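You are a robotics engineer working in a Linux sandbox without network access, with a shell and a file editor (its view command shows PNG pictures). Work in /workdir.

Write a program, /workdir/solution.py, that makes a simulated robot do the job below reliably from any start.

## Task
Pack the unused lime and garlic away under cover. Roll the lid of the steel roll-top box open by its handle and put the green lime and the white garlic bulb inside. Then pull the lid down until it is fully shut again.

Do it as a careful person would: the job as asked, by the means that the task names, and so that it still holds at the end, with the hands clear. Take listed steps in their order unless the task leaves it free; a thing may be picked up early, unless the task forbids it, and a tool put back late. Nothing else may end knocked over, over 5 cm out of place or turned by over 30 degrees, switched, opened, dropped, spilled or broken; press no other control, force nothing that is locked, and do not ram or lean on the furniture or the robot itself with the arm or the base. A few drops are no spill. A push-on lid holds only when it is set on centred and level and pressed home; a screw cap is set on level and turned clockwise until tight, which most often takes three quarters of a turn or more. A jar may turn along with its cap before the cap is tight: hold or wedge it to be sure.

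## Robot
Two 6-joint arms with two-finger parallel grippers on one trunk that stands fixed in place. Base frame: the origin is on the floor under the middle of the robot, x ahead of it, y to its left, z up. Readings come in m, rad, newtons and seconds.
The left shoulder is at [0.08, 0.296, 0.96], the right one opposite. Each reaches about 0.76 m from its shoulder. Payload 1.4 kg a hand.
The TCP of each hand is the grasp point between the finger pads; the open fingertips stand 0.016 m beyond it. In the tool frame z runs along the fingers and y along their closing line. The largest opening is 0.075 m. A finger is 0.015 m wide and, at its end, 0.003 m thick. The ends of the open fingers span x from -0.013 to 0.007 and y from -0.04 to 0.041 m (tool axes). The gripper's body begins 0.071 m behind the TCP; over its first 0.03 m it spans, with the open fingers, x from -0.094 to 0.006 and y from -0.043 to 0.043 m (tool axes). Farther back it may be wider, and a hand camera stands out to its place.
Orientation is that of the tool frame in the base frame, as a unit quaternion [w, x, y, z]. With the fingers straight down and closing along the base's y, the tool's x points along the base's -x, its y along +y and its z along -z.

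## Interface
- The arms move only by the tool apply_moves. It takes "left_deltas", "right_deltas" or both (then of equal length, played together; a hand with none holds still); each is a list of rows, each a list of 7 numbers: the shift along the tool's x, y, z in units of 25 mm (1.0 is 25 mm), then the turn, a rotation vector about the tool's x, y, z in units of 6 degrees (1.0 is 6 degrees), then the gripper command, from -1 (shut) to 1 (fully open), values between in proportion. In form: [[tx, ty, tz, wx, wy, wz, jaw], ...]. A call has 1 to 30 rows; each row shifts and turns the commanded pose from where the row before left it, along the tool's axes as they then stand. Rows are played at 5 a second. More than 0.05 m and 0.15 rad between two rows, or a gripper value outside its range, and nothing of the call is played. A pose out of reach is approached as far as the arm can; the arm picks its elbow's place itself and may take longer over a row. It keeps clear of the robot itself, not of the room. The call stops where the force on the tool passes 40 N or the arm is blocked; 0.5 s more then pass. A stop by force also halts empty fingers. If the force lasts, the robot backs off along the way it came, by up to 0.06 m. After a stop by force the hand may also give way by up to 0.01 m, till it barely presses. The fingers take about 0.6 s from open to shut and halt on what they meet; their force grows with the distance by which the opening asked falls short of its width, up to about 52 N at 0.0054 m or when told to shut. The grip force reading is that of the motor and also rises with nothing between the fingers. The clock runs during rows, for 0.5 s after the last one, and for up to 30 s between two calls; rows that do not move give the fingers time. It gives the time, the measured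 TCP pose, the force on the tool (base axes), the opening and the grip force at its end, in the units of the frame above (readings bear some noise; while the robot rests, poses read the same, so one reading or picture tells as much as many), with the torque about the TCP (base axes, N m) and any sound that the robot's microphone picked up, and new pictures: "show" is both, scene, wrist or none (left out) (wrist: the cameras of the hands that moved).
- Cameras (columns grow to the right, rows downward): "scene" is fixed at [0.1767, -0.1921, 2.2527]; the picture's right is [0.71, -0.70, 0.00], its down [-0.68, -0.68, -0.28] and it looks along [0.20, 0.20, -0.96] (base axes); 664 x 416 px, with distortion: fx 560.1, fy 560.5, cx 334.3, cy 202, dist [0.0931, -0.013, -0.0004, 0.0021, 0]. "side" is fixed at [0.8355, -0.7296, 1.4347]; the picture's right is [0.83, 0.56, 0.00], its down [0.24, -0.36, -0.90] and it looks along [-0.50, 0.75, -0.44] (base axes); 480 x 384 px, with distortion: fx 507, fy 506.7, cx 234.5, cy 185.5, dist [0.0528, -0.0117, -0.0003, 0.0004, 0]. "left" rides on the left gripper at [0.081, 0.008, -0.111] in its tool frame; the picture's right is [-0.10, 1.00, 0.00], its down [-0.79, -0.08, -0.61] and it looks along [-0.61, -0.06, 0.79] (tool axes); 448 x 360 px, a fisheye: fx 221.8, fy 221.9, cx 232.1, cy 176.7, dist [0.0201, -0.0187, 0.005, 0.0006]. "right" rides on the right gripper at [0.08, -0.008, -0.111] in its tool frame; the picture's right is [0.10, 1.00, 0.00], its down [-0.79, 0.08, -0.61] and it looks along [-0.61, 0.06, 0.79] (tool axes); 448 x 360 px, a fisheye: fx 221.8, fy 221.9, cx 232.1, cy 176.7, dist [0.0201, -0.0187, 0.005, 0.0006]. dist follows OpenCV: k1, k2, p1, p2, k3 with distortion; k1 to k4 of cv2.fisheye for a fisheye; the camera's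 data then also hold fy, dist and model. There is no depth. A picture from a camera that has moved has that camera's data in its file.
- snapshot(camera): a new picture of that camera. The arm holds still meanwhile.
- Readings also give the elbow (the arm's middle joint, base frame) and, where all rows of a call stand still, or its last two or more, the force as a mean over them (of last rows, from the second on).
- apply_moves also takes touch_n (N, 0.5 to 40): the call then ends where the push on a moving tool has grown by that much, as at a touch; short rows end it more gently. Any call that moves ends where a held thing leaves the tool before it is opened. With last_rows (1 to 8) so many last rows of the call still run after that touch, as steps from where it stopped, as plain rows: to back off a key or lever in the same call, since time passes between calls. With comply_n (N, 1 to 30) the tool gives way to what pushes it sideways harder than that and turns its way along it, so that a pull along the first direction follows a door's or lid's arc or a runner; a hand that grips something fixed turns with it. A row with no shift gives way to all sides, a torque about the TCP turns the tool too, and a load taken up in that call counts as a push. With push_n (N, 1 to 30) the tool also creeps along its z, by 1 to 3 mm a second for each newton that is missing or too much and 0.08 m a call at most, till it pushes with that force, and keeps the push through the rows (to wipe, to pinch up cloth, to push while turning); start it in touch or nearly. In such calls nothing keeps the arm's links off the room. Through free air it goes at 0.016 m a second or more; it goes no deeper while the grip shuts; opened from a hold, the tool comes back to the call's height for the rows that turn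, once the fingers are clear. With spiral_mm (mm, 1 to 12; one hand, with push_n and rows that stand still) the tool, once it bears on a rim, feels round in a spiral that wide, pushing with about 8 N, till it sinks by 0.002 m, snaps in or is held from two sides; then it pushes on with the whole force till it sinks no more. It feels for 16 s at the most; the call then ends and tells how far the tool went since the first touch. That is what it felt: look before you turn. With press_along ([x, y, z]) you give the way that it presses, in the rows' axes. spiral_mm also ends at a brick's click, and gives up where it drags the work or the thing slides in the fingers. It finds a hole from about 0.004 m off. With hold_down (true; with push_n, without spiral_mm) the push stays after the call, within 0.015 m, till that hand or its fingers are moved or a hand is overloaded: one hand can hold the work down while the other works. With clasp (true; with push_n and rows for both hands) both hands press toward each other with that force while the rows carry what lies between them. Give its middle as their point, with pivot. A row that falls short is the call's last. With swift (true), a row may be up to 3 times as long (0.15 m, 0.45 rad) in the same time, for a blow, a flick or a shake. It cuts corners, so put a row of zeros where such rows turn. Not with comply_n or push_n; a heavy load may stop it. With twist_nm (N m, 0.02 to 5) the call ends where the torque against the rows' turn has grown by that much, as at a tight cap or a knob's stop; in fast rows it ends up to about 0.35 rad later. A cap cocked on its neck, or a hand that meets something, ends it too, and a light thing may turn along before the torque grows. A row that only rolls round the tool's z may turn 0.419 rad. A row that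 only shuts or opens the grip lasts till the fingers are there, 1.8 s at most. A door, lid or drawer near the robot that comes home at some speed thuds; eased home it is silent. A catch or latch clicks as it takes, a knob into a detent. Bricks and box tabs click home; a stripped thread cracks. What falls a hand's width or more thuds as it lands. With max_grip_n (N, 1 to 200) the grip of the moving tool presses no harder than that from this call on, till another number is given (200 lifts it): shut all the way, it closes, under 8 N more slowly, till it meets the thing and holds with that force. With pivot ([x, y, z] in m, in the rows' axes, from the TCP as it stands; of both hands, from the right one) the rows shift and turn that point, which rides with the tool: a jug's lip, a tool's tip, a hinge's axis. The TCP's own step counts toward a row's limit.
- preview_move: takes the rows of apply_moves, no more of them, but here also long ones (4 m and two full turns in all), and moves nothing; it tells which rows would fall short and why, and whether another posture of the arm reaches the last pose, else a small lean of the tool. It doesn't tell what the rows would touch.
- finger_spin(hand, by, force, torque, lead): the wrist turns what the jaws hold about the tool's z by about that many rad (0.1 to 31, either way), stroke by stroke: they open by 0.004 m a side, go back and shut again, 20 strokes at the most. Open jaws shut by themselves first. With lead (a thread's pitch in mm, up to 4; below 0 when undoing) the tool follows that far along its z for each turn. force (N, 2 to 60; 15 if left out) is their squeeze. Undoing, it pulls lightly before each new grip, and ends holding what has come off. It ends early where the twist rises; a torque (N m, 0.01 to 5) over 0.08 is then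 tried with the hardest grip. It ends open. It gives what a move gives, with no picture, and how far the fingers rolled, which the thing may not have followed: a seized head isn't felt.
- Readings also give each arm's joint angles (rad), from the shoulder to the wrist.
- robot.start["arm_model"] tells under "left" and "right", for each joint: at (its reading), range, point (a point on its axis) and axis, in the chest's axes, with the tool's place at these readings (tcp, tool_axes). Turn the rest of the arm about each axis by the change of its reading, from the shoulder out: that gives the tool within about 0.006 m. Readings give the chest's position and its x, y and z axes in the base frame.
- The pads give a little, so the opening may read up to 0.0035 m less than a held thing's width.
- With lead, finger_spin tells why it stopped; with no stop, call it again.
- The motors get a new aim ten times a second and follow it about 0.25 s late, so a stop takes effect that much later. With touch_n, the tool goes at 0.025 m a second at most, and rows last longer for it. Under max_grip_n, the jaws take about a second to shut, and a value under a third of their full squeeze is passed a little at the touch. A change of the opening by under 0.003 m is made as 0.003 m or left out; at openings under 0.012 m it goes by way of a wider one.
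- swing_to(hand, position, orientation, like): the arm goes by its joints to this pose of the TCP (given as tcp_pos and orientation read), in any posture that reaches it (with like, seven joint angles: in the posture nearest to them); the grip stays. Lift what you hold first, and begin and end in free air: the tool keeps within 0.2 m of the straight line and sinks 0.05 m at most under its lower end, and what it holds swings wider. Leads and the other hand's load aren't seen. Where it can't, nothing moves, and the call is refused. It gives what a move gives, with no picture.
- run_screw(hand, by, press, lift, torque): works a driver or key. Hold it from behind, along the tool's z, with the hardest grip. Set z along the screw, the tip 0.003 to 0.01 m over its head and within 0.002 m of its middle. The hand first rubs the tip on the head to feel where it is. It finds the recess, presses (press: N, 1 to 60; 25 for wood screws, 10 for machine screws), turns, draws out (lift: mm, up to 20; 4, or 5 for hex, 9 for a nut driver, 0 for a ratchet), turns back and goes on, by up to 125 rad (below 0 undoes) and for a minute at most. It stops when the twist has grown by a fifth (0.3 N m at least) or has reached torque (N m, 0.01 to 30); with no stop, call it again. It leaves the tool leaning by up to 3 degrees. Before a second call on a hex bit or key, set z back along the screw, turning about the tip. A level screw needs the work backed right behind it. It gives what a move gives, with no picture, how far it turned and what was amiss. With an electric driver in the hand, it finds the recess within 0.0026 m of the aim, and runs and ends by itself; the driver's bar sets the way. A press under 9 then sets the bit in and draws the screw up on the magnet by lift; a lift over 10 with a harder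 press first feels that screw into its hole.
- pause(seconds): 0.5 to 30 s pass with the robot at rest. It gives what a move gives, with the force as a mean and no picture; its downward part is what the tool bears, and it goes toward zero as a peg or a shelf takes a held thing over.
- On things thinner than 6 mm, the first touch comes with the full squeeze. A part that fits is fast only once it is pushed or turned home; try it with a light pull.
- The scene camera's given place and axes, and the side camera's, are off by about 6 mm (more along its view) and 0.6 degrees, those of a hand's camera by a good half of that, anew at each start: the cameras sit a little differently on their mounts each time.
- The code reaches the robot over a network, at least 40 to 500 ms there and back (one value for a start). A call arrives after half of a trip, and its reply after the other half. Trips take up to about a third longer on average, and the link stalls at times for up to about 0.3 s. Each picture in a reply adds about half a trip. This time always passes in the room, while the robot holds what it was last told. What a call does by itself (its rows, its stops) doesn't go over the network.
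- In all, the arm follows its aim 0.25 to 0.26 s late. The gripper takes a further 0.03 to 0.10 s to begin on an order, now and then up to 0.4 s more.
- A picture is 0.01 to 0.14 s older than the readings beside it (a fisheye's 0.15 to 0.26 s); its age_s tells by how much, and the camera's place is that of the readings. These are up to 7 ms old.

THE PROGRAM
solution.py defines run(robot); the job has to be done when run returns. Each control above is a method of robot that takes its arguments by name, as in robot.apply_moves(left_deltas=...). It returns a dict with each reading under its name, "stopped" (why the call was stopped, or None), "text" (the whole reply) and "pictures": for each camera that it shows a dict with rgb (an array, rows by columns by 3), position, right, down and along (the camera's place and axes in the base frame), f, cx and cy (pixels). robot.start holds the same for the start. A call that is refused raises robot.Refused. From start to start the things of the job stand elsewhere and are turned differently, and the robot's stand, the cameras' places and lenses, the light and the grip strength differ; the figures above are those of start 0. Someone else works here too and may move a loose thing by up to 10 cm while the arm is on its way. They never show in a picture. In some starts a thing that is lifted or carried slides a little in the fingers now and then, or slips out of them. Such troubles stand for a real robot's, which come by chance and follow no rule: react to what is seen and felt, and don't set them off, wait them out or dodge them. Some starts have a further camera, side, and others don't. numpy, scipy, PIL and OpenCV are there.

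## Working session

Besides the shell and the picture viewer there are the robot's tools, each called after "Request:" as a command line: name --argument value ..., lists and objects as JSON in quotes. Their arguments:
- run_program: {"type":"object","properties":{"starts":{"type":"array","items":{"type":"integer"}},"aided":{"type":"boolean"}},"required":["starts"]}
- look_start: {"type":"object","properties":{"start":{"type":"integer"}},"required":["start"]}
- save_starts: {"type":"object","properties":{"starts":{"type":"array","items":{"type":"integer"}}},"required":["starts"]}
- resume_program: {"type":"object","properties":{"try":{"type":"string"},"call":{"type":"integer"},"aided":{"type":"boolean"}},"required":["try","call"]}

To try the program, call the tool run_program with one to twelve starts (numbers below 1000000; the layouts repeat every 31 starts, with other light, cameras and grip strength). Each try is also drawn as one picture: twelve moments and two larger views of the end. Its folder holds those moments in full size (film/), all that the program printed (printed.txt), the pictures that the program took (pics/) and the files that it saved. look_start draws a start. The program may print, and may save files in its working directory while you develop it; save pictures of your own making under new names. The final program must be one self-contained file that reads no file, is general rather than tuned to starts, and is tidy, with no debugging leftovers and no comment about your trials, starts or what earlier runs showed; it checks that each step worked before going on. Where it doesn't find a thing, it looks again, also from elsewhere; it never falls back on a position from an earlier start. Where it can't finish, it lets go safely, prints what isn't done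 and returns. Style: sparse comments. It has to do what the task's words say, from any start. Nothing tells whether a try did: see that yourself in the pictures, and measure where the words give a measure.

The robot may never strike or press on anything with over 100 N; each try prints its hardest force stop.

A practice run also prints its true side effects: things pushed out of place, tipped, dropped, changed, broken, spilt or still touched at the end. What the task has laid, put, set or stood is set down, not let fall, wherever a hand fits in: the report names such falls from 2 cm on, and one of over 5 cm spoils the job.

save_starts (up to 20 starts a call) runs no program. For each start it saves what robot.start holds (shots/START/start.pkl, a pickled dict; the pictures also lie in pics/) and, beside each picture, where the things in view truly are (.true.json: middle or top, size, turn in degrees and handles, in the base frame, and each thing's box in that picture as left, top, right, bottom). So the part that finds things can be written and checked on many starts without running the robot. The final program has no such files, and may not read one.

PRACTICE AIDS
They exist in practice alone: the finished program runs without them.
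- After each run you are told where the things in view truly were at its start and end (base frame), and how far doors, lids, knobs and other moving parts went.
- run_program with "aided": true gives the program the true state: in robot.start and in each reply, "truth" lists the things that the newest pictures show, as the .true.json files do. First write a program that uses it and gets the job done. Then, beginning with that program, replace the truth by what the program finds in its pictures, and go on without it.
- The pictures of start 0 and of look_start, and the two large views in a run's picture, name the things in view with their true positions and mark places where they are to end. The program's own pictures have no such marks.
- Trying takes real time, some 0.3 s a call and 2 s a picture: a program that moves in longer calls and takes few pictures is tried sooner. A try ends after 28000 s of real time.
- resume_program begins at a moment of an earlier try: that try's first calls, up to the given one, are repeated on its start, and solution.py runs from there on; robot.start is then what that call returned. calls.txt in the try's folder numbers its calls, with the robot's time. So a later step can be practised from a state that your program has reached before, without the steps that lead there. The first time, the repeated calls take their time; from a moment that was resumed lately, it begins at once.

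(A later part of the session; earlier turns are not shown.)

Request:
run_program --starts '[31,33,34,35,37,38,39,40,41,42,43,44]'

```text
start 31: the program ran to its end; ended at 238 s after 129 calls; force stops 0; side effects: none; picture: runs/010_start31/film.png
truly, at the start (base frame, m): steel roll-top box lid middle [0.54, 0.047, 1.026], turned to -0.0 degrees (shut 0.0, open 78.0); lime middle [0.424, 0.18, 0.933], turned -107.0 degrees; garlic bulb middle [0.393, -0.181, 0.936], turned -43.0 degrees; prep bowl middle [0.475, -0.32, 0.944], turned 90.0 degrees; chopping board leaf middle [0.468, -0.619, 0.919], turned to -0.0 degrees (shut 180.0, open 0.0); teaspoon middle [0.595, -0.3, 0.917], turned 94.0 degrees; top utensil unit drawer middle [0.591, -0.498, 0.779], slid to 0.0 (shut 0.0, open 0.47); left pantry cupboard door middle [0.395, 0.323, 0.51], turned to 0.0 degrees (shut 0.0, open 108.0); steel roll-top box middle [0.606, 0.047, 1.002], turned -90.0 degrees; second utensil unit drawer middle [0.591, -0.498, 0.635], slid to 0.0 (shut 0.0, open 0.47); kitchen roll middle [0.65, 0.42, 1.025], turned 90.0 degrees; folding chopping board middle [0.644, -0.617, 0.919], turned 90.0 degrees
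truly, at the end (base frame, m): steel roll-top box lid middle [0.543, 0.047, 1.026], turned to -0.0 degrees (shut 0.0, open 78.0); lime middle [0.575, 0.112, 0.943], turned -94.0 degrees; garlic bulb middle [0.564, -0.034, 0.946], turned -65.0 degrees; prep bowl middle [0.475, -0.32, 0.944], turned 90.0 degrees; chopping board leaf middle [0.468, -0.619, 0.919], turned to -0.0 degrees (shut 180.0, open 0.0); kitchen roll middle [0.65, 0.42, 1.025], turned 90.0 degrees; teaspoon middle [0.595, -0.3, 0.917], turned 94.0 degrees; top utensil unit drawer middle [0.591, -0.498, 0.779], slid to 0.0 (shut 0.0, open 0.47); folding chopping board middle [0.644, -0.617, 0.919], turned 90.0 degrees
truly, parts that move: steel roll-top box lid turns from 0 (shut) to 78 (open) degrees: -0 at the start, -0 to 63.2 on the way, -0 at the end; chopping board leaf turns from 180 (shut) to 0 (open) degrees: -0 at the start, -0 to -0 on the way, -0 at the end; top utensil unit drawer slides from 0 (shut) to 470 (open) mm: 0 at the start, 0 to 0 on the way, 0 at the end; left pantry cupboard door turns from 0 (shut) to 108 (open) degrees: 0 at the start, 0 to 0 on the way, 0 at the end; second utensil unit drawer slides from 0 (shut) to 470 (open) mm: 0 at the start, 0 to 0 on the way, 0 at the end
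The lime and the garlic are in the box and its lid is shut.
END calls 129 time 238.2

start 33: the program ran to its end; ended at 238 s after 132 calls; force stops 0; side effects: none; picture: runs/010_start33/film.png
truly, at the start (base frame, m): steel roll-top box lid middle [0.565, -0.074, 1.026], turned to -0.0 degrees (shut 0.0, open 78.0); lime middle [0.424, 0.127, 0.933], turned -15.0 degrees; garlic bulb middle [0.4, -0.171, 0.936], turned 66.0 degrees; prep bowl middle [0.475, -0.37, 0.944], turned 90.0 degrees; teaspoon middle [0.595, -0.35, 0.917], turned 94.0 degrees; chopping board leaf middle [0.468, -0.669, 0.919], turned to -0.0 degrees (shut 180.0, open 0.0); top utensil unit drawer middle [0.591, -0.548, 0.779], slid to 0.0 (shut 0.0, open 0.47); left pantry cupboard door middle [0.395, 0.273, 0.51], turned to 0.0 degrees (shut 0.0, open 108.0); kitchen roll middle [0.65, 0.37, 1.025], turned 90.0 degrees; second utensil unit drawer middle [0.591, -0.548, 0.635], slid to 0.0 (shut 0.0, open 0.47)
truly, at the end (base frame, m): steel roll-top box lid middle [0.568, -0.073, 1.026], turned to -0.0 degrees (shut 0.0, open 78.0); lime middle [0.583, -0.008, 0.943], turned 9.0 degrees; bread bin top [0.644, -0.074, 0.92], turned -91.0 degrees; garlic bulb middle [0.597, -0.143, 0.946], turned 44.0 degrees; prep bowl middle [0.475, -0.37, 0.944], turned 90.0 degrees; chopping board leaf middle [0.468, -0.669, 0.919], turned to -0.0 degrees (shut 180.0, open 0.0); teaspoon middle [0.595, -0.35, 0.917], turned 94.0 degrees; kitchen roll middle [0.65, 0.37, 1.025], turned 90.0 degrees; top utensil unit drawer middle [0.591, -0.548, 0.779], slid to 0.0 (shut 0.0, open 0.47)
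truly, parts that move: steel roll-top box lid turns from 0 (shut) to 78 (open) degrees: -0 at the start, -0 to 63.1 on the way, -0 at the end; chopping board leaf turns from 180 (shut) to 0 (open) degrees: -0 at the start, -0 to -0 on the way, -0 at the end; top utensil unit drawer slides from 0 (shut) to 470 (open) mm: 0 at the start, 0 to 0 on the way, 0 at the end; left pantry cupboard door turns from 0 (shut) to 108 (open) degrees: 0 at the start, 0 to 0 on the way, 0 at the end; second utensil unit drawer slides from 0 (shut) to 470 (open) mm: 0 at the start, 0 to 0 on the way, 0 at the end; right pantry cupboard door turns from 0 (shut) to 108 (open) degrees: 0 at the start, 0 to 0 on the way, 0 at the end
The lime and the garlic are in the box and its lid is shut.
END calls 132 time 237.4

start 34: the program ran to its end; ended at 254 s after 130 calls; force stops 0; side effects: none; picture: runs/010_start34/film.png
truly, at the start (base frame, m): steel roll-top box lid middle [0.565, -0.077, 1.026], turned to -0.0 degrees (shut 0.0, open 78.0); lime middle [0.378, 0.157, 0.933], turned -46.0 degrees; garlic bulb middle [0.387, -0.245, 0.936], turned -87.0 degrees; prep bowl middle [0.475, -0.37, 0.944], turned 90.0 degrees; teaspoon middle [0.595, -0.35, 0.917], turned 94.0 degrees; chopping board leaf middle [0.468, -0.669, 0.919], turned to -0.0 degrees (shut 180.0, open 0.0); top utensil unit drawer middle [0.591, -0.548, 0.779], slid to 0.0 (shut 0.0, open 0.47); kitchen roll middle [0.65, 0.37, 1.025], turned 90.0 degrees; left pantry cupboard door middle [0.395, 0.273, 0.51], turned to 0.0 degrees (shut 0.0, open 108.0); second utensil unit drawer middle [0.591, -0.548, 0.635], slid to 0.0 (shut 0.0, open 0.47)
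truly, at the end (base frame, m): steel roll-top box lid middle [0.569, -0.076, 1.026], turned to -0.0 degrees (shut 0.0, open 78.0); lime middle [0.592, -0.01, 0.943], turned -23.0 degrees; bread bin top [0.644, -0.077, 0.92], turned -91.0 degrees; garlic bulb middle [0.588, -0.147, 0.946], turned -96.0 degrees; prep bowl middle [0.475, -0.37, 0.944], turned 90.0 degrees; chopping board leaf middle [0.468, -0.669, 0.919], turned to -0.0 degrees (shut 180.0, open 0.0); teaspoon middle [0.595, -0.35, 0.917], turned 94.0 degrees; kitchen roll middle [0.65, 0.37, 1.025], turned 90.0 degrees; top utensil unit drawer middle [0.591, -0.548, 0.779], slid to 0.0 (shut 0.0, open 0.47)
truly, parts that move: steel roll-top box lid turns from 0 (shut) to 78 (open) degrees: -0 at the start, -0 to 63.1 on the way, -0 at the end; chopping board leaf turns from 180 (shut) to 0 (open) degrees: -0 at the start, -0 to -0 on the way, -0 at the end; top utensil unit drawer slides from 0 (shut) to 470 (open) mm: 0 at the start, 0 to 0 on the way, 0 at the end; left pantry cupboard door turns from 0 (shut) to 108 (open) degrees: 0 at the start, 0 to 0 on the way, 0 at the end; second utensil unit drawer slides from 0 (shut) to 470 (open) mm: 0 at the start, 0 to 0 on the way, 0 at the end
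The lime and the garlic are in the box and its lid is shut.
END calls 130 time 253.4

start 35: the program ran to its end; ended at 314 s after 150 calls; force stops 0; side effects: none; picture: runs/010_start35/film.png
truly, at the start (base frame, m): steel roll-top box lid middle [0.565, -0.123, 1.026], turned to -0.0 degrees (shut 0.0, open 78.0); lime middle [0.47, 0.12, 0.933], turned 138.0 degrees; garlic bulb middle [0.442, -0.266, 0.936], turned -171.0 degrees; prep bowl middle [0.475, -0.42, 0.944], turned 90.0 degrees; teaspoon middle [0.595, -0.4, 0.917], turned 94.0 degrees; kitchen roll middle [0.65, 0.32, 1.025], turned 90.0 degrees; left pantry cupboard door middle [0.395, 0.223, 0.51], turned to 0.0 degrees (shut 0.0, open 108.0); steel roll-top box middle [0.631, -0.123, 1.002], turned -90.0 degrees; right pantry cupboard door middle [0.395, -0.121, 0.51], turned to 0.0 degrees (shut 0.0, open 108.0)
truly, at the end (base frame, m): steel roll-top box lid middle [0.569, -0.122, 1.026], turned to -0.0 degrees (shut 0.0, open 78.0); lime middle [0.613, -0.054, 0.943], turned 153.0 degrees; bread bin top [0.645, -0.123, 0.92], turned -91.0 degrees; garlic bulb middle [0.613, -0.191, 0.946], turned -177.0 degrees; prep bowl middle [0.475, -0.42, 0.944], turned 90.0 degrees; chopping board leaf middle [0.468, -0.719, 0.919], turned to -0.0 degrees (shut 180.0, open 0.0); teaspoon middle [0.595, -0.4, 0.917], turned 94.0 degrees; kitchen roll middle [0.65, 0.32, 1.025], turned 90.0 degrees
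truly, parts that move: steel roll-top box lid turns from 0 (shut) to 78 (open) degrees: -0 at the start, -0 to 70.4 on the way, -0 at the end; left pantry cupboard door turns from 0 (shut) to 108 (open) degrees: 0 at the start, 0 to 0 on the way, 0 at the end; right pantry cupboard door turns from 0 (shut) to 108 (open) degrees: 0 at the start, 0 to 0 on the way, 0 at the end; chopping board leaf turns from 180 (shut) to 0 (open) degrees: -0 at the start, -0 to -0 on the way, -0 at the end; top utensil unit drawer slides from 0 (shut) to 470 (open) mm: 0 at the start, 0 to 0 on the way, 0 at the end
The lime and the garlic are in the box and its lid is shut.
END calls 150 time 313.1

start 37: the program ran to its end; ended at 258 s after 140 calls; force stops 0; side effects: none; picture: runs/010_start37/film.png
truly, at the start (base frame, m): steel roll-top box lid middle [0.584, -0.05, 1.026], turned to -0.0 degrees (shut 0.0, open 78.0); lime middle [0.403, 0.123, 0.933], turned 26.0 degrees; garlic bulb middle [0.44, -0.15, 0.936], turned -109.0 degrees; prep bowl middle [0.475, -0.37, 0.944], turned 90.0 degrees; teaspoon middle [0.595, -0.35, 0.917], turned 94.0 degrees; left pantry cupboard door middle [0.395, 0.273, 0.51], turned to 0.0 degrees (shut 0.0, open 108.0); kitchen roll middle [0.65, 0.37, 1.025], turned 90.0 degrees; right pantry cupboard door middle [0.395, -0.071, 0.51], turned to 0.0 degrees (shut 0.0, open 108.0); steel roll-top box middle [0.65, -0.057, 1.002], turned -96.0 degrees; top utensil unit drawer middle [0.591, -0.548, 0.779], slid to 0.0 (shut 0.0, open 0.47)
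truly, at the end (base frame, m): steel roll-top box lid middle [0.584, -0.05, 1.026], turned to -0.0 degrees (shut 0.0, open 78.0); lime middle [0.636, 0.014, 0.943], turned 19.0 degrees; bread bin top [0.659, -0.058, 0.92], turned -96.0 degrees; garlic bulb middle [0.624, -0.133, 0.946], turned -129.0 degrees; prep bowl middle [0.475, -0.37, 0.944], turned 90.0 degrees; chopping board leaf middle [0.468, -0.669, 0.919], turned to -0.0 degrees (shut 180.0, open 0.0); teaspoon middle [0.595, -0.35, 0.917], turned 94.0 degrees; kitchen roll middle [0.65, 0.37, 1.025], turned 90.0 degrees; top utensil unit drawer middle [0.591, -0.548, 0.779], slid to 0.0 (shut 0.0, open 0.47)
truly, parts that move: steel roll-top box lid turns from 0 (shut) to 78 (open) degrees: -0 at the start, -0 to 77.3 on the way, -0 at the end; left pantry cupboard door turns from 0 (shut) to 108 (open) degrees: 0 at the start, 0 to 0 on the way, 0 at the end; right pantry cupboard door turns from 0 (shut) to 108 (open) degrees: 0 at the start, 0 to 0 on the way, 0 at the end; top utensil unit drawer slides from 0 (shut) to 470 (open) mm: 0 at the start, 0 to 0 on the way, 0 at the end; chopping board leaf turns from 180 (shut) to 0 (open) degrees: -0 at the start, -0 to -0 on the way, -0 at the end
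The lime and the garlic are in the box and its lid is shut.
END calls 140 time 258.1

start 38: the program ran to its end; ended at 239 s after 136 calls; force stops 0; side effects: none; picture: runs/010_start38/film.png
truly, at the start (base frame, m): steel roll-top box lid middle [0.565, -0.072, 1.026], turned to -0.0 degrees (shut 0.0, open 78.0); lime middle [0.413, 0.192, 0.933], turned -178.0 degrees; garlic bulb middle [0.399, -0.199, 0.936], turned 38.0 degrees; prep bowl middle [0.475, -0.37, 0.944], turned 90.0 degrees; teaspoon middle [0.595, -0.35, 0.917], turned 94.0 degrees; chopping board leaf middle [0.468, -0.669, 0.919], turned to -0.0 degrees (shut 180.0, open 0.0); top utensil unit drawer middle [0.591, -0.548, 0.779], slid to 0.0 (shut 0.0, open 0.47); kitchen roll middle [0.65, 0.37, 1.025], turned 90.0 degrees; left pantry cupboard door middle [0.395, 0.273, 0.51], turned to 0.0 degrees (shut 0.0, open 108.0); second utensil unit drawer middle [0.591, -0.548, 0.635], slid to 0.0 (shut 0.0, open 0.47)
truly, at the end (base frame, m): steel roll-top box lid middle [0.57, -0.071, 1.026], turned to -0.0 degrees (shut 0.0, open 78.0); lime middle [0.598, -0.007, 0.943], turned -166.0 degrees; bread bin top [0.645, -0.073, 0.92], turned -91.0 degrees; garlic bulb middle [0.598, -0.143, 0.946], turned 16.0 degrees; prep bowl middle [0.475, -0.37, 0.944], turned 90.0 degrees; chopping board leaf middle [0.468, -0.669, 0.919], turned to -0.0 degrees (shut 180.0, open 0.0); teaspoon middle [0.595, -0.35, 0.917], turned 94.0 degrees; kitchen roll middle [0.65, 0.37, 1.025], turned 90.0 degrees; top utensil unit drawer middle [0.591, -0.548, 0.779], slid to 0.0 (shut 0.0, open 0.47)
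truly, parts that move: steel roll-top box lid turns from 0 (shut) to 78 (open) degrees: -0 at the start, -0 to 63.1 on the way, -0 at the end; chopping board leaf turns from 180 (shut) to 0 (open) degrees: -0 at the start, -0 to -0 on the way, -0 at the end; top utensil unit drawer slides from 0 (shut) to 470 (open) mm: 0 at the start, 0 to 0 on the way, 0 at the end; left pantry cupboard door turns from 0 (shut) to 108 (open) degrees: 0 at the start, 0 to 0 on the way, 0 at the end; second utensil unit drawer slides from 0 (shut) to 470 (open) mm: 0 at the start, 0 to 0 on the way, 0 at the end; right pantry cupboard door turns from 0 (shut) to 108 (open) degrees: 0 at the start, 0 to 0 on the way, 0 at the end
The lime and the garlic are in the box and its lid is shut.
END calls 136 time 238.5

start 39: the program ran to its end; ended at 241 s after 132 calls; force stops 0; side effects: none; picture: runs/010_start39/film.png
truly, at the start (base frame, m): steel roll-top box lid middle [0.565, -0.074, 1.026], turned to -0.0 degrees (shut 0.0, open 78.0); lime middle [0.459, 0.209, 0.933], turned 81.0 degrees; garlic bulb middle [0.405, -0.175, 0.936], turned -125.0 degrees; prep bowl middle [0.475, -0.37, 0.944], turned 90.0 degrees; teaspoon middle [0.595, -0.35, 0.917], turned 94.0 degrees; chopping board leaf middle [0.468, -0.669, 0.919], turned to -0.0 degrees (shut 180.0, open 0.0); top utensil unit drawer middle [0.591, -0.548, 0.779], slid to 0.0 (shut 0.0, open 0.47); left pantry cupboard door middle [0.395, 0.273, 0.51], turned to 0.0 degrees (shut 0.0, open 108.0); kitchen roll middle [0.65, 0.37, 1.025], turned 90.0 degrees; second utensil unit drawer middle [0.591, -0.548, 0.635], slid to 0.0 (shut 0.0, open 0.47)
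truly, at the end (base frame, m): steel roll-top box lid middle [0.569, -0.073, 1.026], turned to -0.0 degrees (shut 0.0, open 78.0); lime middle [0.576, 0.0, 0.943], turned 88.0 degrees; bread bin top [0.645, -0.074, 0.92], turned -91.0 degrees; garlic bulb middle [0.588, -0.151, 0.946], turned -146.0 degrees; prep bowl middle [0.475, -0.37, 0.944], turned 90.0 degrees; chopping board leaf middle [0.468, -0.669, 0.919], turned to -0.0 degrees (shut 180.0, open 0.0); teaspoon middle [0.595, -0.35, 0.917], turned 94.0 degrees; kitchen roll middle [0.65, 0.37, 1.025], turned 90.0 degrees
truly, parts that move: steel roll-top box lid turns from 0 (shut) to 78 (open) degrees: -0 at the start, -0 to 64.9 on the way, -0 at the end; chopping board leaf turns from 180 (shut) to 0 (open) degrees: -0 at the start, -0 to -0 on the way, -0 at the end; top utensil unit drawer slides from 0 (shut) to 470 (open) mm: 0 at the start, 0 to 0 on the way, 0 at the end; left pantry cupboard door turns from 0 (shut) to 108 (open) degrees: 0 at the start, 0 to 0 on the way, 0 at the end; second utensil unit drawer slides from 0 (shut) to 470 (open) mm: 0 at the start, 0 to 0 on the way, 0 at the end; right pantry cupboard door turns from 0 (shut) to 108 (open) degrees: 0 at the start, 0 to 0 on the way, 0 at the end
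The lime and the garlic are in the box and its lid is shut.
END calls 132 time 241.1

start 40: the program ran to its end; ended at 276 s after 147 calls; force stops 0; side effects: none; picture: runs/010_start40/film.png
truly, at the start (base frame, m): steel roll-top box lid middle [0.565, -0.057, 1.026], turned to -0.0 degrees (shut 0.0, open 78.0); lime middle [0.494, 0.175, 0.933], turned 90.0 degrees; garlic bulb middle [0.387, -0.191, 0.936], turned 24.0 degrees; prep bowl middle [0.475, -0.37, 0.944], turned 90.0 degrees; teaspoon middle [0.595, -0.35, 0.917], turned 94.0 degrees; chopping board leaf middle [0.468, -0.669, 0.919], turned to -0.0 degrees (shut 180.0, open 0.0); top utensil unit drawer middle [0.591, -0.548, 0.779], slid to 0.0 (shut 0.0, open 0.47); left pantry cupboard door middle [0.395, 0.273, 0.51], turned to 0.0 degrees (shut 0.0, open 108.0); kitchen roll middle [0.65, 0.37, 1.025], turned 90.0 degrees; second utensil unit drawer middle [0.591, -0.548, 0.635], slid to 0.0 (shut 0.0, open 0.47)
truly, at the end (base frame, m): steel roll-top box lid middle [0.571, -0.055, 1.026], turned to -0.0 degrees (shut 0.0, open 78.0); lime middle [0.608, 0.009, 0.943], turned 148.0 degrees; bread bin top [0.647, -0.057, 0.92], turned -91.0 degrees; garlic bulb middle [0.599, -0.127, 0.946], turned 4.0 degrees; prep bowl middle [0.475, -0.37, 0.944], turned 90.0 degrees; chopping board leaf middle [0.468, -0.669, 0.919], turned to -0.0 degrees (shut 180.0, open 0.0); teaspoon middle [0.595, -0.35, 0.917], turned 94.0 degrees; kitchen roll middle [0.65, 0.37, 1.025], turned 90.0 degrees; top utensil unit drawer middle [0.591, -0.548, 0.779], slid to 0.0 (shut 0.0, open 0.47)
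truly, parts that move: steel roll-top box lid turns from 0 (shut) to 78 (open) degrees: -0 at the start, -0 to 63.2 on the way, -0 at the end; chopping board leaf turns from 180 (shut) to 0 (open) degrees: -0 at the start, -0 to -0 on the way, -0 at the end; top utensil unit drawer slides from 0 (shut) to 470 (open) mm: 0 at the start, 0 to 0 on the way, 0 at the end; left pantry cupboard door turns from 0 (shut) to 108 (open) degrees: 0 at the start, 0 to 0 on the way, 0 at the end; second utensil unit drawer slides from 0 (shut) to 470 (open) mm: 0 at the start, 0 to 0 on the way, 0 at the end; right pantry cupboard door turns from 0 (shut) to 108 (open) degrees: 0 at the start, 0 to 0 on the way, 0 at the end
The lime and the garlic are in the box and its lid is shut.
END calls 147 time 275.7

start 41: the program ran to its end; ended at 259 s after 134 calls; force stops 0; side effects: none; picture: runs/010_start41/film.png
truly, at the start (base frame, m): steel roll-top box lid middle [0.565, -0.059, 1.026], turned to -0.0 degrees (shut 0.0, open 78.0); lime middle [0.435, 0.16, 0.933], turned -33.0 degrees; garlic bulb middle [0.409, -0.211, 0.936], turned -64.0 degrees; prep bowl middle [0.475, -0.37, 0.944], turned 90.0 degrees; teaspoon middle [0.595, -0.35, 0.917], turned 94.0 degrees; chopping board leaf middle [0.468, -0.669, 0.919], turned to -0.0 degrees (shut 180.0, open 0.0); top utensil unit drawer middle [0.591, -0.548, 0.779], slid to 0.0 (shut 0.0, open 0.47); left pantry cupboard door middle [0.395, 0.273, 0.51], turned to 0.0 degrees (shut 0.0, open 108.0); kitchen roll middle [0.65, 0.37, 1.025], turned 90.0 degrees; second utensil unit drawer middle [0.591, -0.548, 0.635], slid to 0.0 (shut 0.0, open 0.47)
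truly, at the end (base frame, m): steel roll-top box lid middle [0.571, -0.057, 1.026], turned to -0.0 degrees (shut 0.0, open 78.0); lime middle [0.586, 0.014, 0.943], turned -15.0 degrees; bread bin top [0.647, -0.058, 0.92], turned -91.0 degrees; garlic bulb middle [0.595, -0.123, 0.946], turned -75.0 degrees; prep bowl middle [0.475, -0.37, 0.944], turned 90.0 degrees; chopping board leaf middle [0.468, -0.669, 0.919], turned to -0.0 degrees (shut 180.0, open 0.0); teaspoon middle [0.595, -0.35, 0.917], turned 94.0 degrees; kitchen roll middle [0.65, 0.37, 1.025], turned 90.0 degrees; top utensil unit drawer middle [0.591, -0.548, 0.779], slid to 0.0 (shut 0.0, open 0.47)
truly, parts that move: steel roll-top box lid turns from 0 (shut) to 78 (open) degrees: -0 at the start, -0 to 63.1 on the way, -0 at the end; chopping board leaf turns from 180 (shut) to 0 (open) degrees: -0 at the start, -0 to -0 on the way, -0 at the end; top utensil unit drawer slides from 0 (shut) to 470 (open) mm: 0 at the start, 0 to 0 on the way, 0 at the end; left pantry cupboard door turns from 0 (shut) to 108 (open) degrees: 0 at the start, 0 to 0 on the way, 0 at the end; second utensil unit drawer slides from 0 (shut) to 470 (open) mm: 0 at the start, 0 to 0 on the way, 0 at the end; right pantry cupboard door turns from 0 (shut) to 108 (open) degrees: 0 at the start, 0 to 0 on the way, 0 at the end
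The lime and the garlic are in the box and its lid is shut.
END calls 134 time 258.1

start 42: the program ran to its end; ended at 255 s after 140 calls; force stops 0; side effects: none; picture: runs/010_start42/film.png
truly, at the start (base frame, m): steel roll-top box lid middle [0.565, -0.008, 1.026], turned to -0.0 degrees (shut 0.0, open 78.0); lime middle [0.471, 0.256, 0.933], turned -139.0 degrees; garlic bulb middle [0.383, -0.174, 0.936], turned -72.0 degrees; prep bowl middle [0.475, -0.32, 0.944], turned 90.0 degrees; chopping board leaf middle [0.468, -0.619, 0.919], turned to -0.0 degrees (shut 180.0, open 0.0); teaspoon middle [0.595, -0.3, 0.917], turned 94.0 degrees; top utensil unit drawer middle [0.591, -0.498, 0.779], slid to 0.0 (shut 0.0, open 0.47); left pantry cupboard door middle [0.395, 0.323, 0.51], turned to 0.0 degrees (shut 0.0, open 108.0); second utensil unit drawer middle [0.591, -0.498, 0.635], slid to 0.0 (shut 0.0, open 0.47); kitchen roll middle [0.65, 0.42, 1.025], turned 90.0 degrees; folding chopping board middle [0.644, -0.617, 0.919], turned 90.0 degrees; steel roll-top box middle [0.631, -0.008, 1.002], turned -90.0 degrees
truly, at the end (base frame, m): steel roll-top box lid middle [0.568, -0.007, 1.026], turned to -0.0 degrees (shut 0.0, open 78.0); lime middle [0.608, 0.055, 0.943], turned -136.0 degrees; garlic bulb middle [0.611, -0.077, 0.946], turned -97.0 degrees; prep bowl middle [0.475, -0.32, 0.944], turned 90.0 degrees; chopping board leaf middle [0.468, -0.619, 0.919], turned to -0.0 degrees (shut 180.0, open 0.0); kitchen roll middle [0.65, 0.42, 1.025], turned 90.0 degrees; teaspoon middle [0.595, -0.3, 0.917], turned 94.0 degrees; top utensil unit drawer middle [0.591, -0.498, 0.779], slid to 0.0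 (shut 0.0, open 0.47); folding chopping board middle [0.644, -0.617, 0.919], turned 90.0 degrees
truly, parts that move: steel roll-top box lid turns from 0 (shut) to 78 (open) degrees: -0 at the start, -0 to 70.1 on the way, -0 at the end; chopping board leaf turns from 180 (shut) to 0 (open) degrees: -0 at the start, -0 to -0 on the way, -0 at the end; top utensil unit drawer slides from 0 (shut) to 470 (open) mm: 0 at the start, 0 to 0 on the way, 0 at the end; left pantry cupboard door turns from 0 (shut) to 108 (open) degrees: 0 at the start, 0 to 0 on the way, 0 at the end; second utensil unit drawer slides from 0 (shut) to 470 (open) mm: 0 at the start, 0 to 0 on the way, 0 at the end; right pantry cupboard door turns from 0 (shut) to 108 (open) degrees: 0 at the start, 0 to 0 on the way, 0 at the end
The lime and the garlic are in the box and its lid is shut.
END calls 140 time 255.1

start 43: the program ran to its end; ended at 239 s after 130 calls; force stops 0; side effects: none; picture: runs/010_start43/film.png
truly, at the start (base frame, m): steel roll-top box lid middle [0.565, -0.001, 1.026], turned to -0.0 degrees (shut 0.0, open 78.0); lime middle [0.42, 0.135, 0.933], turned -87.0 degrees; garlic bulb middle [0.424, -0.122, 0.936], turned -100.0 degrees; prep bowl middle [0.476, -0.32, 0.944], turned 90.0 degrees; teaspoon middle [0.595, -0.3, 0.917], turned 94.0 degrees; top utensil unit drawer middle [0.591, -0.498, 0.779], slid to 0.0 (shut 0.0, open 0.47); left pantry cupboard door middle [0.395, 0.323, 0.51], turned to 0.0 degrees (shut 0.0, open 108.0); chopping board leaf middle [0.468, -0.619, 0.919], turned to -0.0 degrees (shut 180.0, open 0.0); kitchen roll middle [0.65, 0.42, 1.025], turned 90.0 degrees; steel roll-top box middle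 [0.631, -0.001, 1.002], turned -90.0 degrees; right pantry cupboard door middle [0.395, -0.021, 0.51], turned to 0.0 degrees (shut 0.0, open 108.0)
truly, at the end (base frame, m): steel roll-top box lid middle [0.57, 0.001, 1.026], turned to -0.0 degrees (shut 0.0, open 78.0); lime middle [0.596, 0.071, 0.943], turned -37.0 degrees; bread bin top [0.645, 0.0, 0.92], turned -91.0 degrees; garlic bulb middle [0.591, -0.07, 0.946], turned -127.0 degrees; prep bowl middle [0.476, -0.32, 0.944], turned 90.0 degrees; chopping board leaf middle [0.468, -0.619, 0.919], turned to -0.0 degrees (shut 180.0, open 0.0); teaspoon middle [0.595, -0.3, 0.917], turned 94.0 degrees; kitchen roll middle [0.65, 0.42, 1.025], turned 90.0 degrees; top utensil unit drawer middle [0.591, -0.498, 0.779], slid to 0.0 (shut 0.0, open 0.47); folding chopping board middle [0.644, -0.617, 0.919], turned 90.0 degrees
truly, parts that move: steel roll-top box lid turns from 0 (shut) to 78 (open) degrees: -0 at the start, -0 to 63.7 on the way, -0 at the end; top utensil unit drawer slides from 0 (shut) to 470 (open) mm: 0 at the start, 0 to 0 on the way, 0 at the end; left pantry cupboard door turns from 0 (shut) to 108 (open) degrees: 0 at the start, 0 to 0 on the way, 0 at the end; chopping board leaf turns from 180 (shut) to 0 (open) degrees: -0 at the start, -0 to -0 on the way, -0 at the end; right pantry cupboard door turns from 0 (shut) to 108 (open) degrees: 0 at the start, 0 to 0 on the way, 0 at the end
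The lime and the garlic are in the box and its lid is shut.
END calls 130 time 238.6

start 44: the program ran to its end; ended at 352 s after 165 calls; force stops 0; side effects: none; picture: runs/010_start44/film.png
truly, at the start (base frame, m): steel roll-top box lid middle [0.565, -0.043, 1.026], turned to -0.0 degrees (shut 0.0, open 78.0); lime middle [0.433, 0.118, 0.933], turned -33.0 degrees; garlic bulb middle [0.439, -0.165, 0.936], turned -126.0 degrees; prep bowl middle [0.475, -0.37, 0.944], turned 90.0 degrees; teaspoon middle [0.595, -0.35, 0.917], turned 94.0 degrees; left pantry cupboard door middle [0.395, 0.273, 0.51], turned to 0.0 degrees (shut 0.0, open 108.0); kitchen roll middle [0.65, 0.37, 1.025], turned 90.0 degrees; steel roll-top box middle [0.631, -0.043, 1.002], turned -90.0 degrees; right pantry cupboard door middle [0.395, -0.071, 0.51], turned to 0.0 degrees (shut 0.0, open 108.0); top utensil unit drawer middle [0.591, -0.548, 0.779], slid to 0.0 (shut 0.0, open 0.47)
truly, at the end (base frame, m): steel roll-top box lid middle [0.57, -0.041, 1.026], turned to -0.0 degrees (shut 0.0, open 78.0); lime middle [0.595, 0.025, 0.943], turned -9.0 degrees; bread bin top [0.646, -0.043, 0.92], turned -91.0 degrees; garlic bulb middle [0.599, -0.111, 0.946], turned -144.0 degrees; prep bowl middle [0.475, -0.37, 0.944], turned 90.0 degrees; chopping board leaf middle [0.468, -0.669, 0.919], turned to -0.0 degrees (shut 180.0, open 0.0); teaspoon middle [0.595, -0.35, 0.917], turned 94.0 degrees; kitchen roll middle [0.65, 0.37, 1.025], turned 90.0 degrees; top utensil unit drawer middle [0.591, -0.548, 0.779], slid to 0.0 (shut 0.0, open 0.47); folding chopping board middle [0.644, -0.667, 0.919], turned 90.0 degrees
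truly, parts that move: steel roll-top box lid turns from 0 (shut) to 78 (open) degrees: -0 at the start, -0 to 63.1 on the way, -0 at the end; left pantry cupboard door turns from 0 (shut) to 108 (open) degrees: 0 at the start, 0 to 0 on the way, 0 at the end; right pantry cupboard door turns from 0 (shut) to 108 (open) degrees: 0 at the start, 0 to 0 on the way, 0 at the end; top utensil unit drawer slides from 0 (shut) to 470 (open) mm: 0 at the start, 0 to 0 on the way, 0 at the end; chopping board leaf turns from 180 (shut) to 0 (open) degrees: -0 at the start, -0 to -0 on the way, -0 at the end
The lime and the garlic are in the box and its lid is shut.
END calls 165 time 351.5
```

```bash
cd /workdir && for s in 35 42 33; do echo == $s; grep -n "roll\|find_box" runs/010_start$s/log.txt | cut -c1-150 | sed -n '12,34p'; done; grep -c thud runs/010_*/log.txt
```

```text
== 35
22:[24 57s]   roll to 49.5 f 2.7 -> 48.1 w 0.0076 F [-2.2, 0.5, -1.6]
23:[25 58s]   roll to 54.1 f 2.9 -> 52.7 w 0.0076 F [-6.4, -1.7, -4.0]
24:[26]   find_box [ 681. -130.] yaw -0.2 dz 0 score 0.51 
25:[27 61s]   roll to 55.3 f 3.1 -> 54.2 w 0.0076 F [-6.4, -1.5, -4.6]
26:[28]   find_box [ 681.3 -130.2] yaw -0.3 dz 0 score 0.48 
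27:[29 64s]   roll to 57.1 f 3.2 -> 56.4 w 0.0076 F [-3.8, 0.4, -2.0]
28:[30]   find_box [ 681.3 -130. ] yaw -0.2 dz 0 score 0.48 
29:[31 66s]   roll to 59.4 f 3.1 -> 59.1 w 0.0076 F [0.1, 1.8, -0.1]
30:[32]   find_box [ 681. -130.] yaw -0.2 dz 0 score 0.47 
31:[33 69s]   roll to 62.1 f 2.7 -> 61.0 w 0.0072 F [-1.8, 0.2, -1.1]
32:[34]   find_box [ 681. -130.] yaw -0.2 dz 0 score 0.50 
33:[35 71s]   roll to 64.0 f 2.8 -> 63.2 w 0.0072 F [-2.4, -0.2, -2.0]
34:[36]   find_box [ 681. -130.] yaw -0.2 dz 0 score 0.50 
35:[37 74s]   roll to 66.2 f 2.7 -> 64.1 w 0.0072 F [-11.4, -3.3, -4.5]
36:[38]   find_box [ 681.5 -130.2] yaw -0.3 dz 0 score 0.50 
37:[39 76s]   roll to 67.0 f 3.2 -> 64.1 w 0.0072 F [-6.1, 0.4, -0.6]
38:[40]   find_box [ 681.8 -130.2] yaw -0.4 dz 0 score 0.50 
39:[41 78s]   roll to 67.0 f 4.2 -> 66.5 w 0.0072 F [-7.6, -2.1, -4.0]
40:[42]   find_box [ 682.  -130.2] yaw -0.3 dz 0 score 0.49 
41:[43 81s]   roll to 69.5 f 3.9 -> 68.9 w 0.0072 F [-2.7, 1.6, -0.9]
42:[44]   find_box [ 682.3 -130.2] yaw -0.3 dz 0 score 0.48 
43:[45 84s]   roll to 71.8 f 3.7 -> 70.7 w 0.0072 F [-5.2, -0.2, -1.2]
44:[46]   find_box [ 682.8 -130.2] yaw -0.3 dz 0 score 0.47 
== 42
22:[24 48s]   roll to 49.9 f 2.5 -> 49.2 w 0.0083 F [-3.3, 1.8, -1.9]
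23:[25 50s]   roll to 55.2 f 2.4 -> 54.5 w 0.0080 F [-6.2, 5.0, -4.0]
24:[26]   find_box [677.8  10.8] yaw 0.6 dz 0 score 0.50 
25:[27 52s]   roll to 57.2 f 2.3 -> 56.4 w 0.0080 F [-4.6, 3.2, -1.7]
26:[28]   find_box [677.5  10.8] yaw 0.5 dz 0 score 0.49 
27:[29 53s]   roll to 59.5 f 2.1 -> 58.2 w 0.0080 F [-2.9, 0.0, -0.1]
28:[30]   find_box [678.8  10.5] yaw 0.3 dz 0 score 0.44 
29:[31 55s]   roll to 60.9 f 2.3 -> 59.6 w 0.0080 F [-7.8, 3.4, -3.5]
30:[32]   find_box [678.   10.5] yaw 0.5 dz 0 score 0.45 
31:[33 57s]   roll to 62.8 f 2.4 -> 61.7 w 0.0080 F [-6.7, 2.3, -3.6]
32:[34]   find_box [677.8  10.8] yaw 0.6 dz 0 score 0.42 
33:[35 59s]   roll to 64.8 f 2.4 -> 63.4 w 0.0080 F [-8.7, 4.1, -3.0]
34:[36]   find_box [679.3  10.3] yaw 0.2 dz 0 score 0.43 
35:[37 60s]   roll to 65.9 f 2.7 -> 65.1 w 0.0080 F [-3.9, 0.7, -1.9]
36:[38]   find_box [679.5  10.5] yaw 0.3 dz 0 score 0.45 
37:[39 62s]   roll to 68.0 f 2.6 -> 67.3 w 0.0080 F [-6.6, 3.4, -2.6]
38:[40]   find_box [679.   10.3] yaw 0.2 dz 0 score 0.49 
39:[41 64s]   roll to 70.4 f 2.5 -> 69.7 w 0.0080 F [-7.3, 4.3, -2.7]
40:[42]   find_box [679.5  10.3] yaw 0.1 dz 0 score 0.48 
41:[43 66s]   roll to 72.5 f 2.3 -> 71.1 w 0.0080 F [-9.7, 5.5, -3.4]
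42:[44]   find_box [681.8  10.3] yaw -0.4 dz 0 score 0.48 
43:[46]   find_box [681.8  10.3] yaw -0.3 dz 0 score 0.48 
44:[52]   find_box [681.8  10.3] yaw -0.3 dz 0 score 0.53 
== 33
22:[25 48s]   roll to 49.7 f 2.7 -> 48.1 w 0.0076 F [-8.1, -3.5, -4.2]
23:[26 50s]   roll to 54.1 f 3.0 -> 53.4 w 0.0076 F [-3.6, -2.3, -2.5]
24:[27]   find_box [665.3 -77.7] yaw -0.4 dz 0 score 0.42 
25:[28 52s]   roll to 55.9 f 2.8 -> 54.9 w 0.0076 F [-6.2, -3.3, -4.4]
26:[29]   find_box [664.  -77.7] yaw -0.3 dz 0 score 0.41 
27:[30 53s]   roll to 58.2 f 2.8 -> 57.6 w 0.0076 F [-3.5, -1.6, -1.3]
28:[31]   find_box [664.  -77.7] yaw -0.3 dz 0 score 0.44 
29:[32 55s]   roll to 60.6 f 2.6 -> 60.4 w 0.0072 F [-4.1, -1.6, -1.9]
30:[33]   find_box [664.8 -77.7] yaw -0.2 dz 0 score 0.42 
31:[34 57s]   roll to 63.2 f 2.3 -> 62.5 w 0.0072 F [-3.8, -1.5, -2.2]
32:[35]   find_box [665.5 -78. ] yaw -0.3 dz 0 score 0.43 
33:[36 58s]   roll to 65.3 f 2.1 -> 63.4 w 0.0072 F [-6.7, -2.0, -0.6]
34:[37]   find_box [666. -78.] yaw -0.4 dz 0 score 0.44 
35:[38 60s]   roll to 66.2 f 2.6 -> 63.6 w 0.0072 F [-7.4, -1.8, 0.7]
36:[39]   find_box [667.3 -78. ] yaw -0.8 dz 0 score 0.44 
37:[40 62s]   roll to 66.3 f 3.4 -> 63.9 w 0.0072 F [-10.7, -3.9, -2.9]
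38:[41]   find_box [669.3 -78.5] yaw -1.2 dz 0 score 0.44 
39:[43]   find_box [669.3 -78.2] yaw -1.1 dz 0 score 0.45 
40:[48]   find_box [669.5 -78.2] yaw -1.2 dz 0 score 0.48 
42:[49]   find_box [669.5 -78.5] yaw -1.2 dz 0 score 0.48 
61:[74]   find_box [669.5 -78.5] yaw -1.1 dz 0 score 0.49 
83:[99]   find_box [669.5 -78.5] yaw -1.1 dz 0 score 0.48 
89:[101]   find_box [669.3 -78.5] yaw -1.1 dz 0 score 0.44 
runs/010_start31/log.txt:0
runs/010_start33/log.txt:0
runs/010_start34/log.txt:0
runs/010_start35/log.txt:0
runs/010_start37/log.txt:0
runs/010_start38/log.txt:0
runs/010_start39/log.txt:0
runs/010_start40/log.txt:0
runs/010_start41/log.txt:0
runs/010_start42/log.txt:0
runs/010_start43/log.txt:0
runs/010_start44/log.txt:0
```

```bash
cd /workdir && for s in 35 44; do echo == $s; grep -n "pick\|carry\|search\|find \|##\|set_down\|grip " runs/010_start$s/log.txt | cut -c1-150 ; done
```

```text
== 35
2:[5 14s]   find lime scene reach None -> [475, 115, 932] yaw -54 score 0.97 
3:[5 14s]   find garlic scene reach None -> [447, -272, 932] yaw -46 score 0.99 
11:[14 36s]   grip w 0.0072 force 47.7 at [478, -145, 965]
53:[58 105s]   find lime scene reach None -> [475, 115, 932] yaw -54 score 0.97 
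54:[58 105s]   find garlic scene reach None -> [447, -272, 932] yaw -6 score 0.99 
55:[58 105s] pick right garlic h4 p48
58:[62 115s]   find garlic wrist reach 0.03 -> [446, -272, 932] yaw -52 score 0.92 
61:[64 119s]   find garlic wrist reach 0.03 -> [446, -272, 932] yaw 11 score 0.93 
64:[67 127s]   grip w 0.0544 force 13.9 at [440, -272, 929]
65:[67 127s]   pick True
69:[75 143s]   carry True w 0.0544 at [-79, -73, 42] h-1 p41
70:[77 147s]   set_down w 0.0544 at [-73, -71, 31]
72:[83 161s]   find lime wrist reach 0.05 -> [425, 65, 932] yaw 0 score 0.00 
73:[83 161s]   find lime scene reach None -> [475, 115, 932] yaw -54 score 0.97 
74:[83 161s]   find garlic wrist reach 0.05 -> [620, -201, 942] yaw 60 score 0.96 
75:[83 161s]   find garlic scene reach None -> [618, -196, 942] yaw -3 score 0.85 
76:[83 161s] pick left lime h-24 p48
79:[86 169s]   find lime wrist reach 0.03 -> [477, 114, 932] yaw 126 score 0.95 
82:[89 174s]   find lime wrist reach 0.03 -> [476, 113, 932] yaw 135 score 0.89 
85:[92 184s]   grip w 0.0448 force 10.1 at [473, 115, 930]
86:[92 184s]   pick True
91:[103 206s]   carry True w 0.0448 at [-72, 74, 41] h-13 p38
92:[105 210s]   set_down w 0.0440 at [-67, 71, 28]
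94:[111 227s]   find lime wrist reach 0.05 -> [628, -62, 942] yaw 123 score 0.96 
95:[111 227s]   find lime scene reach None -> [617, -60, 942] yaw 158 score 0.97 
96:[111 227s]   find garlic wrist reach 0.05 -> [623, -201, 942] yaw 9 score 0.94 
97:[111 227s]   find garlic scene reach None -> [618, -196, 942] yaw -26 score 0.85 
102:[119 248s]   grip w 0.0072 force 45.5 at [663, -146, 1120]
== 44
2:[5 14s]   find lime scene reach None -> [438, 111, 932] yaw -32 score 0.97 
3:[5 14s]   find garlic scene reach None -> [442, -172, 932] yaw -29 score 0.99 
11:[15 38s]   grip w 0.0064 force 55.4 at [479, -66, 963]
43:[50 97s]   find lime scene reach None -> [438, 111, 932] yaw -32 score 0.98 
44:[50 97s]   find garlic scene reach None -> [443, -172, 932] yaw -26 score 0.99 
45:[50 97s] pick right garlic h19 p48
48:[54 108s]   find garlic wrist reach 0.03 -> [440, -172, 932] yaw -32 score 0.89 
51:[57 112s]   find garlic wrist reach 0.03 -> [442, -171, 932] yaw 11 score 0.86 
54:[60 121s]   grip w 0.0530 force 12.3 at [440, -172, 932]
55:[60 121s]   pick True
59:[69 138s]   carry True w 0.0530 at [-89, -75, 40] h-2 p38
60:[71 142s]   set_down w 0.0530 at [-84, -73, 34]
62:[77 156s]   find lime wrist reach 0.05 -> [388, 61, 932] yaw 0 score 0.00 
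63:[77 156s]   find lime scene reach None -> [438, 111, 932] yaw -32 score 0.97 
64:[77 156s]   find garlic wrist reach 0.05 -> [606, -121, 942] yaw 52 score 0.94 
65:[77 156s]   find garlic scene reach None -> [602, -118, 942] yaw -195 score 0.72 
66:[77 156s] pick left lime h-27 p48
69:[80 165s]   find lime wrist reach 0.03 -> [440, 109, 932] yaw -29 score 0.93 
72:[83 170s]   find lime wrist reach 0.03 -> [441, 109, 932] yaw 178 score 0.93 
75:[87 180s]   grip w 0.0451 force 9.7 at [439, 110, 931]
76:[87 180s]   pick True
80:[95 196s]   carry True w 0.0451 at [-93, 73, 39] h-1 p38
81:[97 200s]   set_down w 0.0451 at [-87, 71, 32]
83:[103 216s]   find lime wrist reach 0.05 -> [612, 16, 942] yaw 286 score 0.90 
84:[103 216s]   find lime scene reach None -> [600, 17, 942] yaw -11 score 0.97 
85:[103 216s]   find garlic wrist reach 0.05 -> [607, -121, 942] yaw 29 score 0.95 
86:[103 216s]   find garlic scene reach None -> [602, -118, 942] yaw -172 score 0.73 
91:[113 240s]   grip w 0.0056 force 29.8 at [640, -66, 1122]
104:      ## call 125 ['stops so far: 1', 'stopped in row 3 (right hand): the arm was blocked; the commanded pose is now the measured one']
106:      ## call 126 ['stops so far: 1']
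107:      ## call 127 ['stops so far: 1']
108:      ## call 128 ['stops so far: 1']
112:      ## call 131 ['stops so far: 1']
115:      ## call 133 ['stops so far: 1']
117:      ## call 135 ['stops so far: 1']
118:      ## call 136 ['stops so far: 1']
119:      ## call 137 ['stops so far: 1']
121:      ## call 138 ['stops so far: 1']
122:      ## call 139 ['stops so far: 1']
123:      ## call 140 ['stops so far: 1']
125:      ## call 141 ['stops so far: 1']
126:      ## call 142 ['stops so far: 1']
128:      ## call 143 ['stops so far: 1']
129:[143 304s]   grip w 0.0062 force 32.8 at [552, -65, 1073]
131:      ## call 144 ['stops so far: 1']
133:      ## call 145 ['stops so far: 1']
135:      ## call 146 ['stops so far: 1']
137:      ## call 147 ['stops so far: 1']
139:      ## call 148 ['stops so far: 1']
141:      ## call 149 ['stops so far: 1']
143:      ## call 150 ['stops so far: 1']
145:      ## call 151 ['stops so far: 1']
147:      ## call 152 ['stops so far: 1']
149:      ## call 153 ['stops so far: 1']
151:      ## call 154 ['stops so far: 1']
153:      ## call 155 ['stops so far: 1']
155:      ## call 156 ['stops so far: 1']
157:      ## call 157 ['stops so far: 1']
159:      ## call 158 ['stops so far: 1']
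161:      ## call 159 ['stops so far: 1']
162:      ## call 160 ['stops so far: 1']
163:      ## call 161 ['stops so far: 1']
167:      ## call 164 ['stops so far: 1']
```

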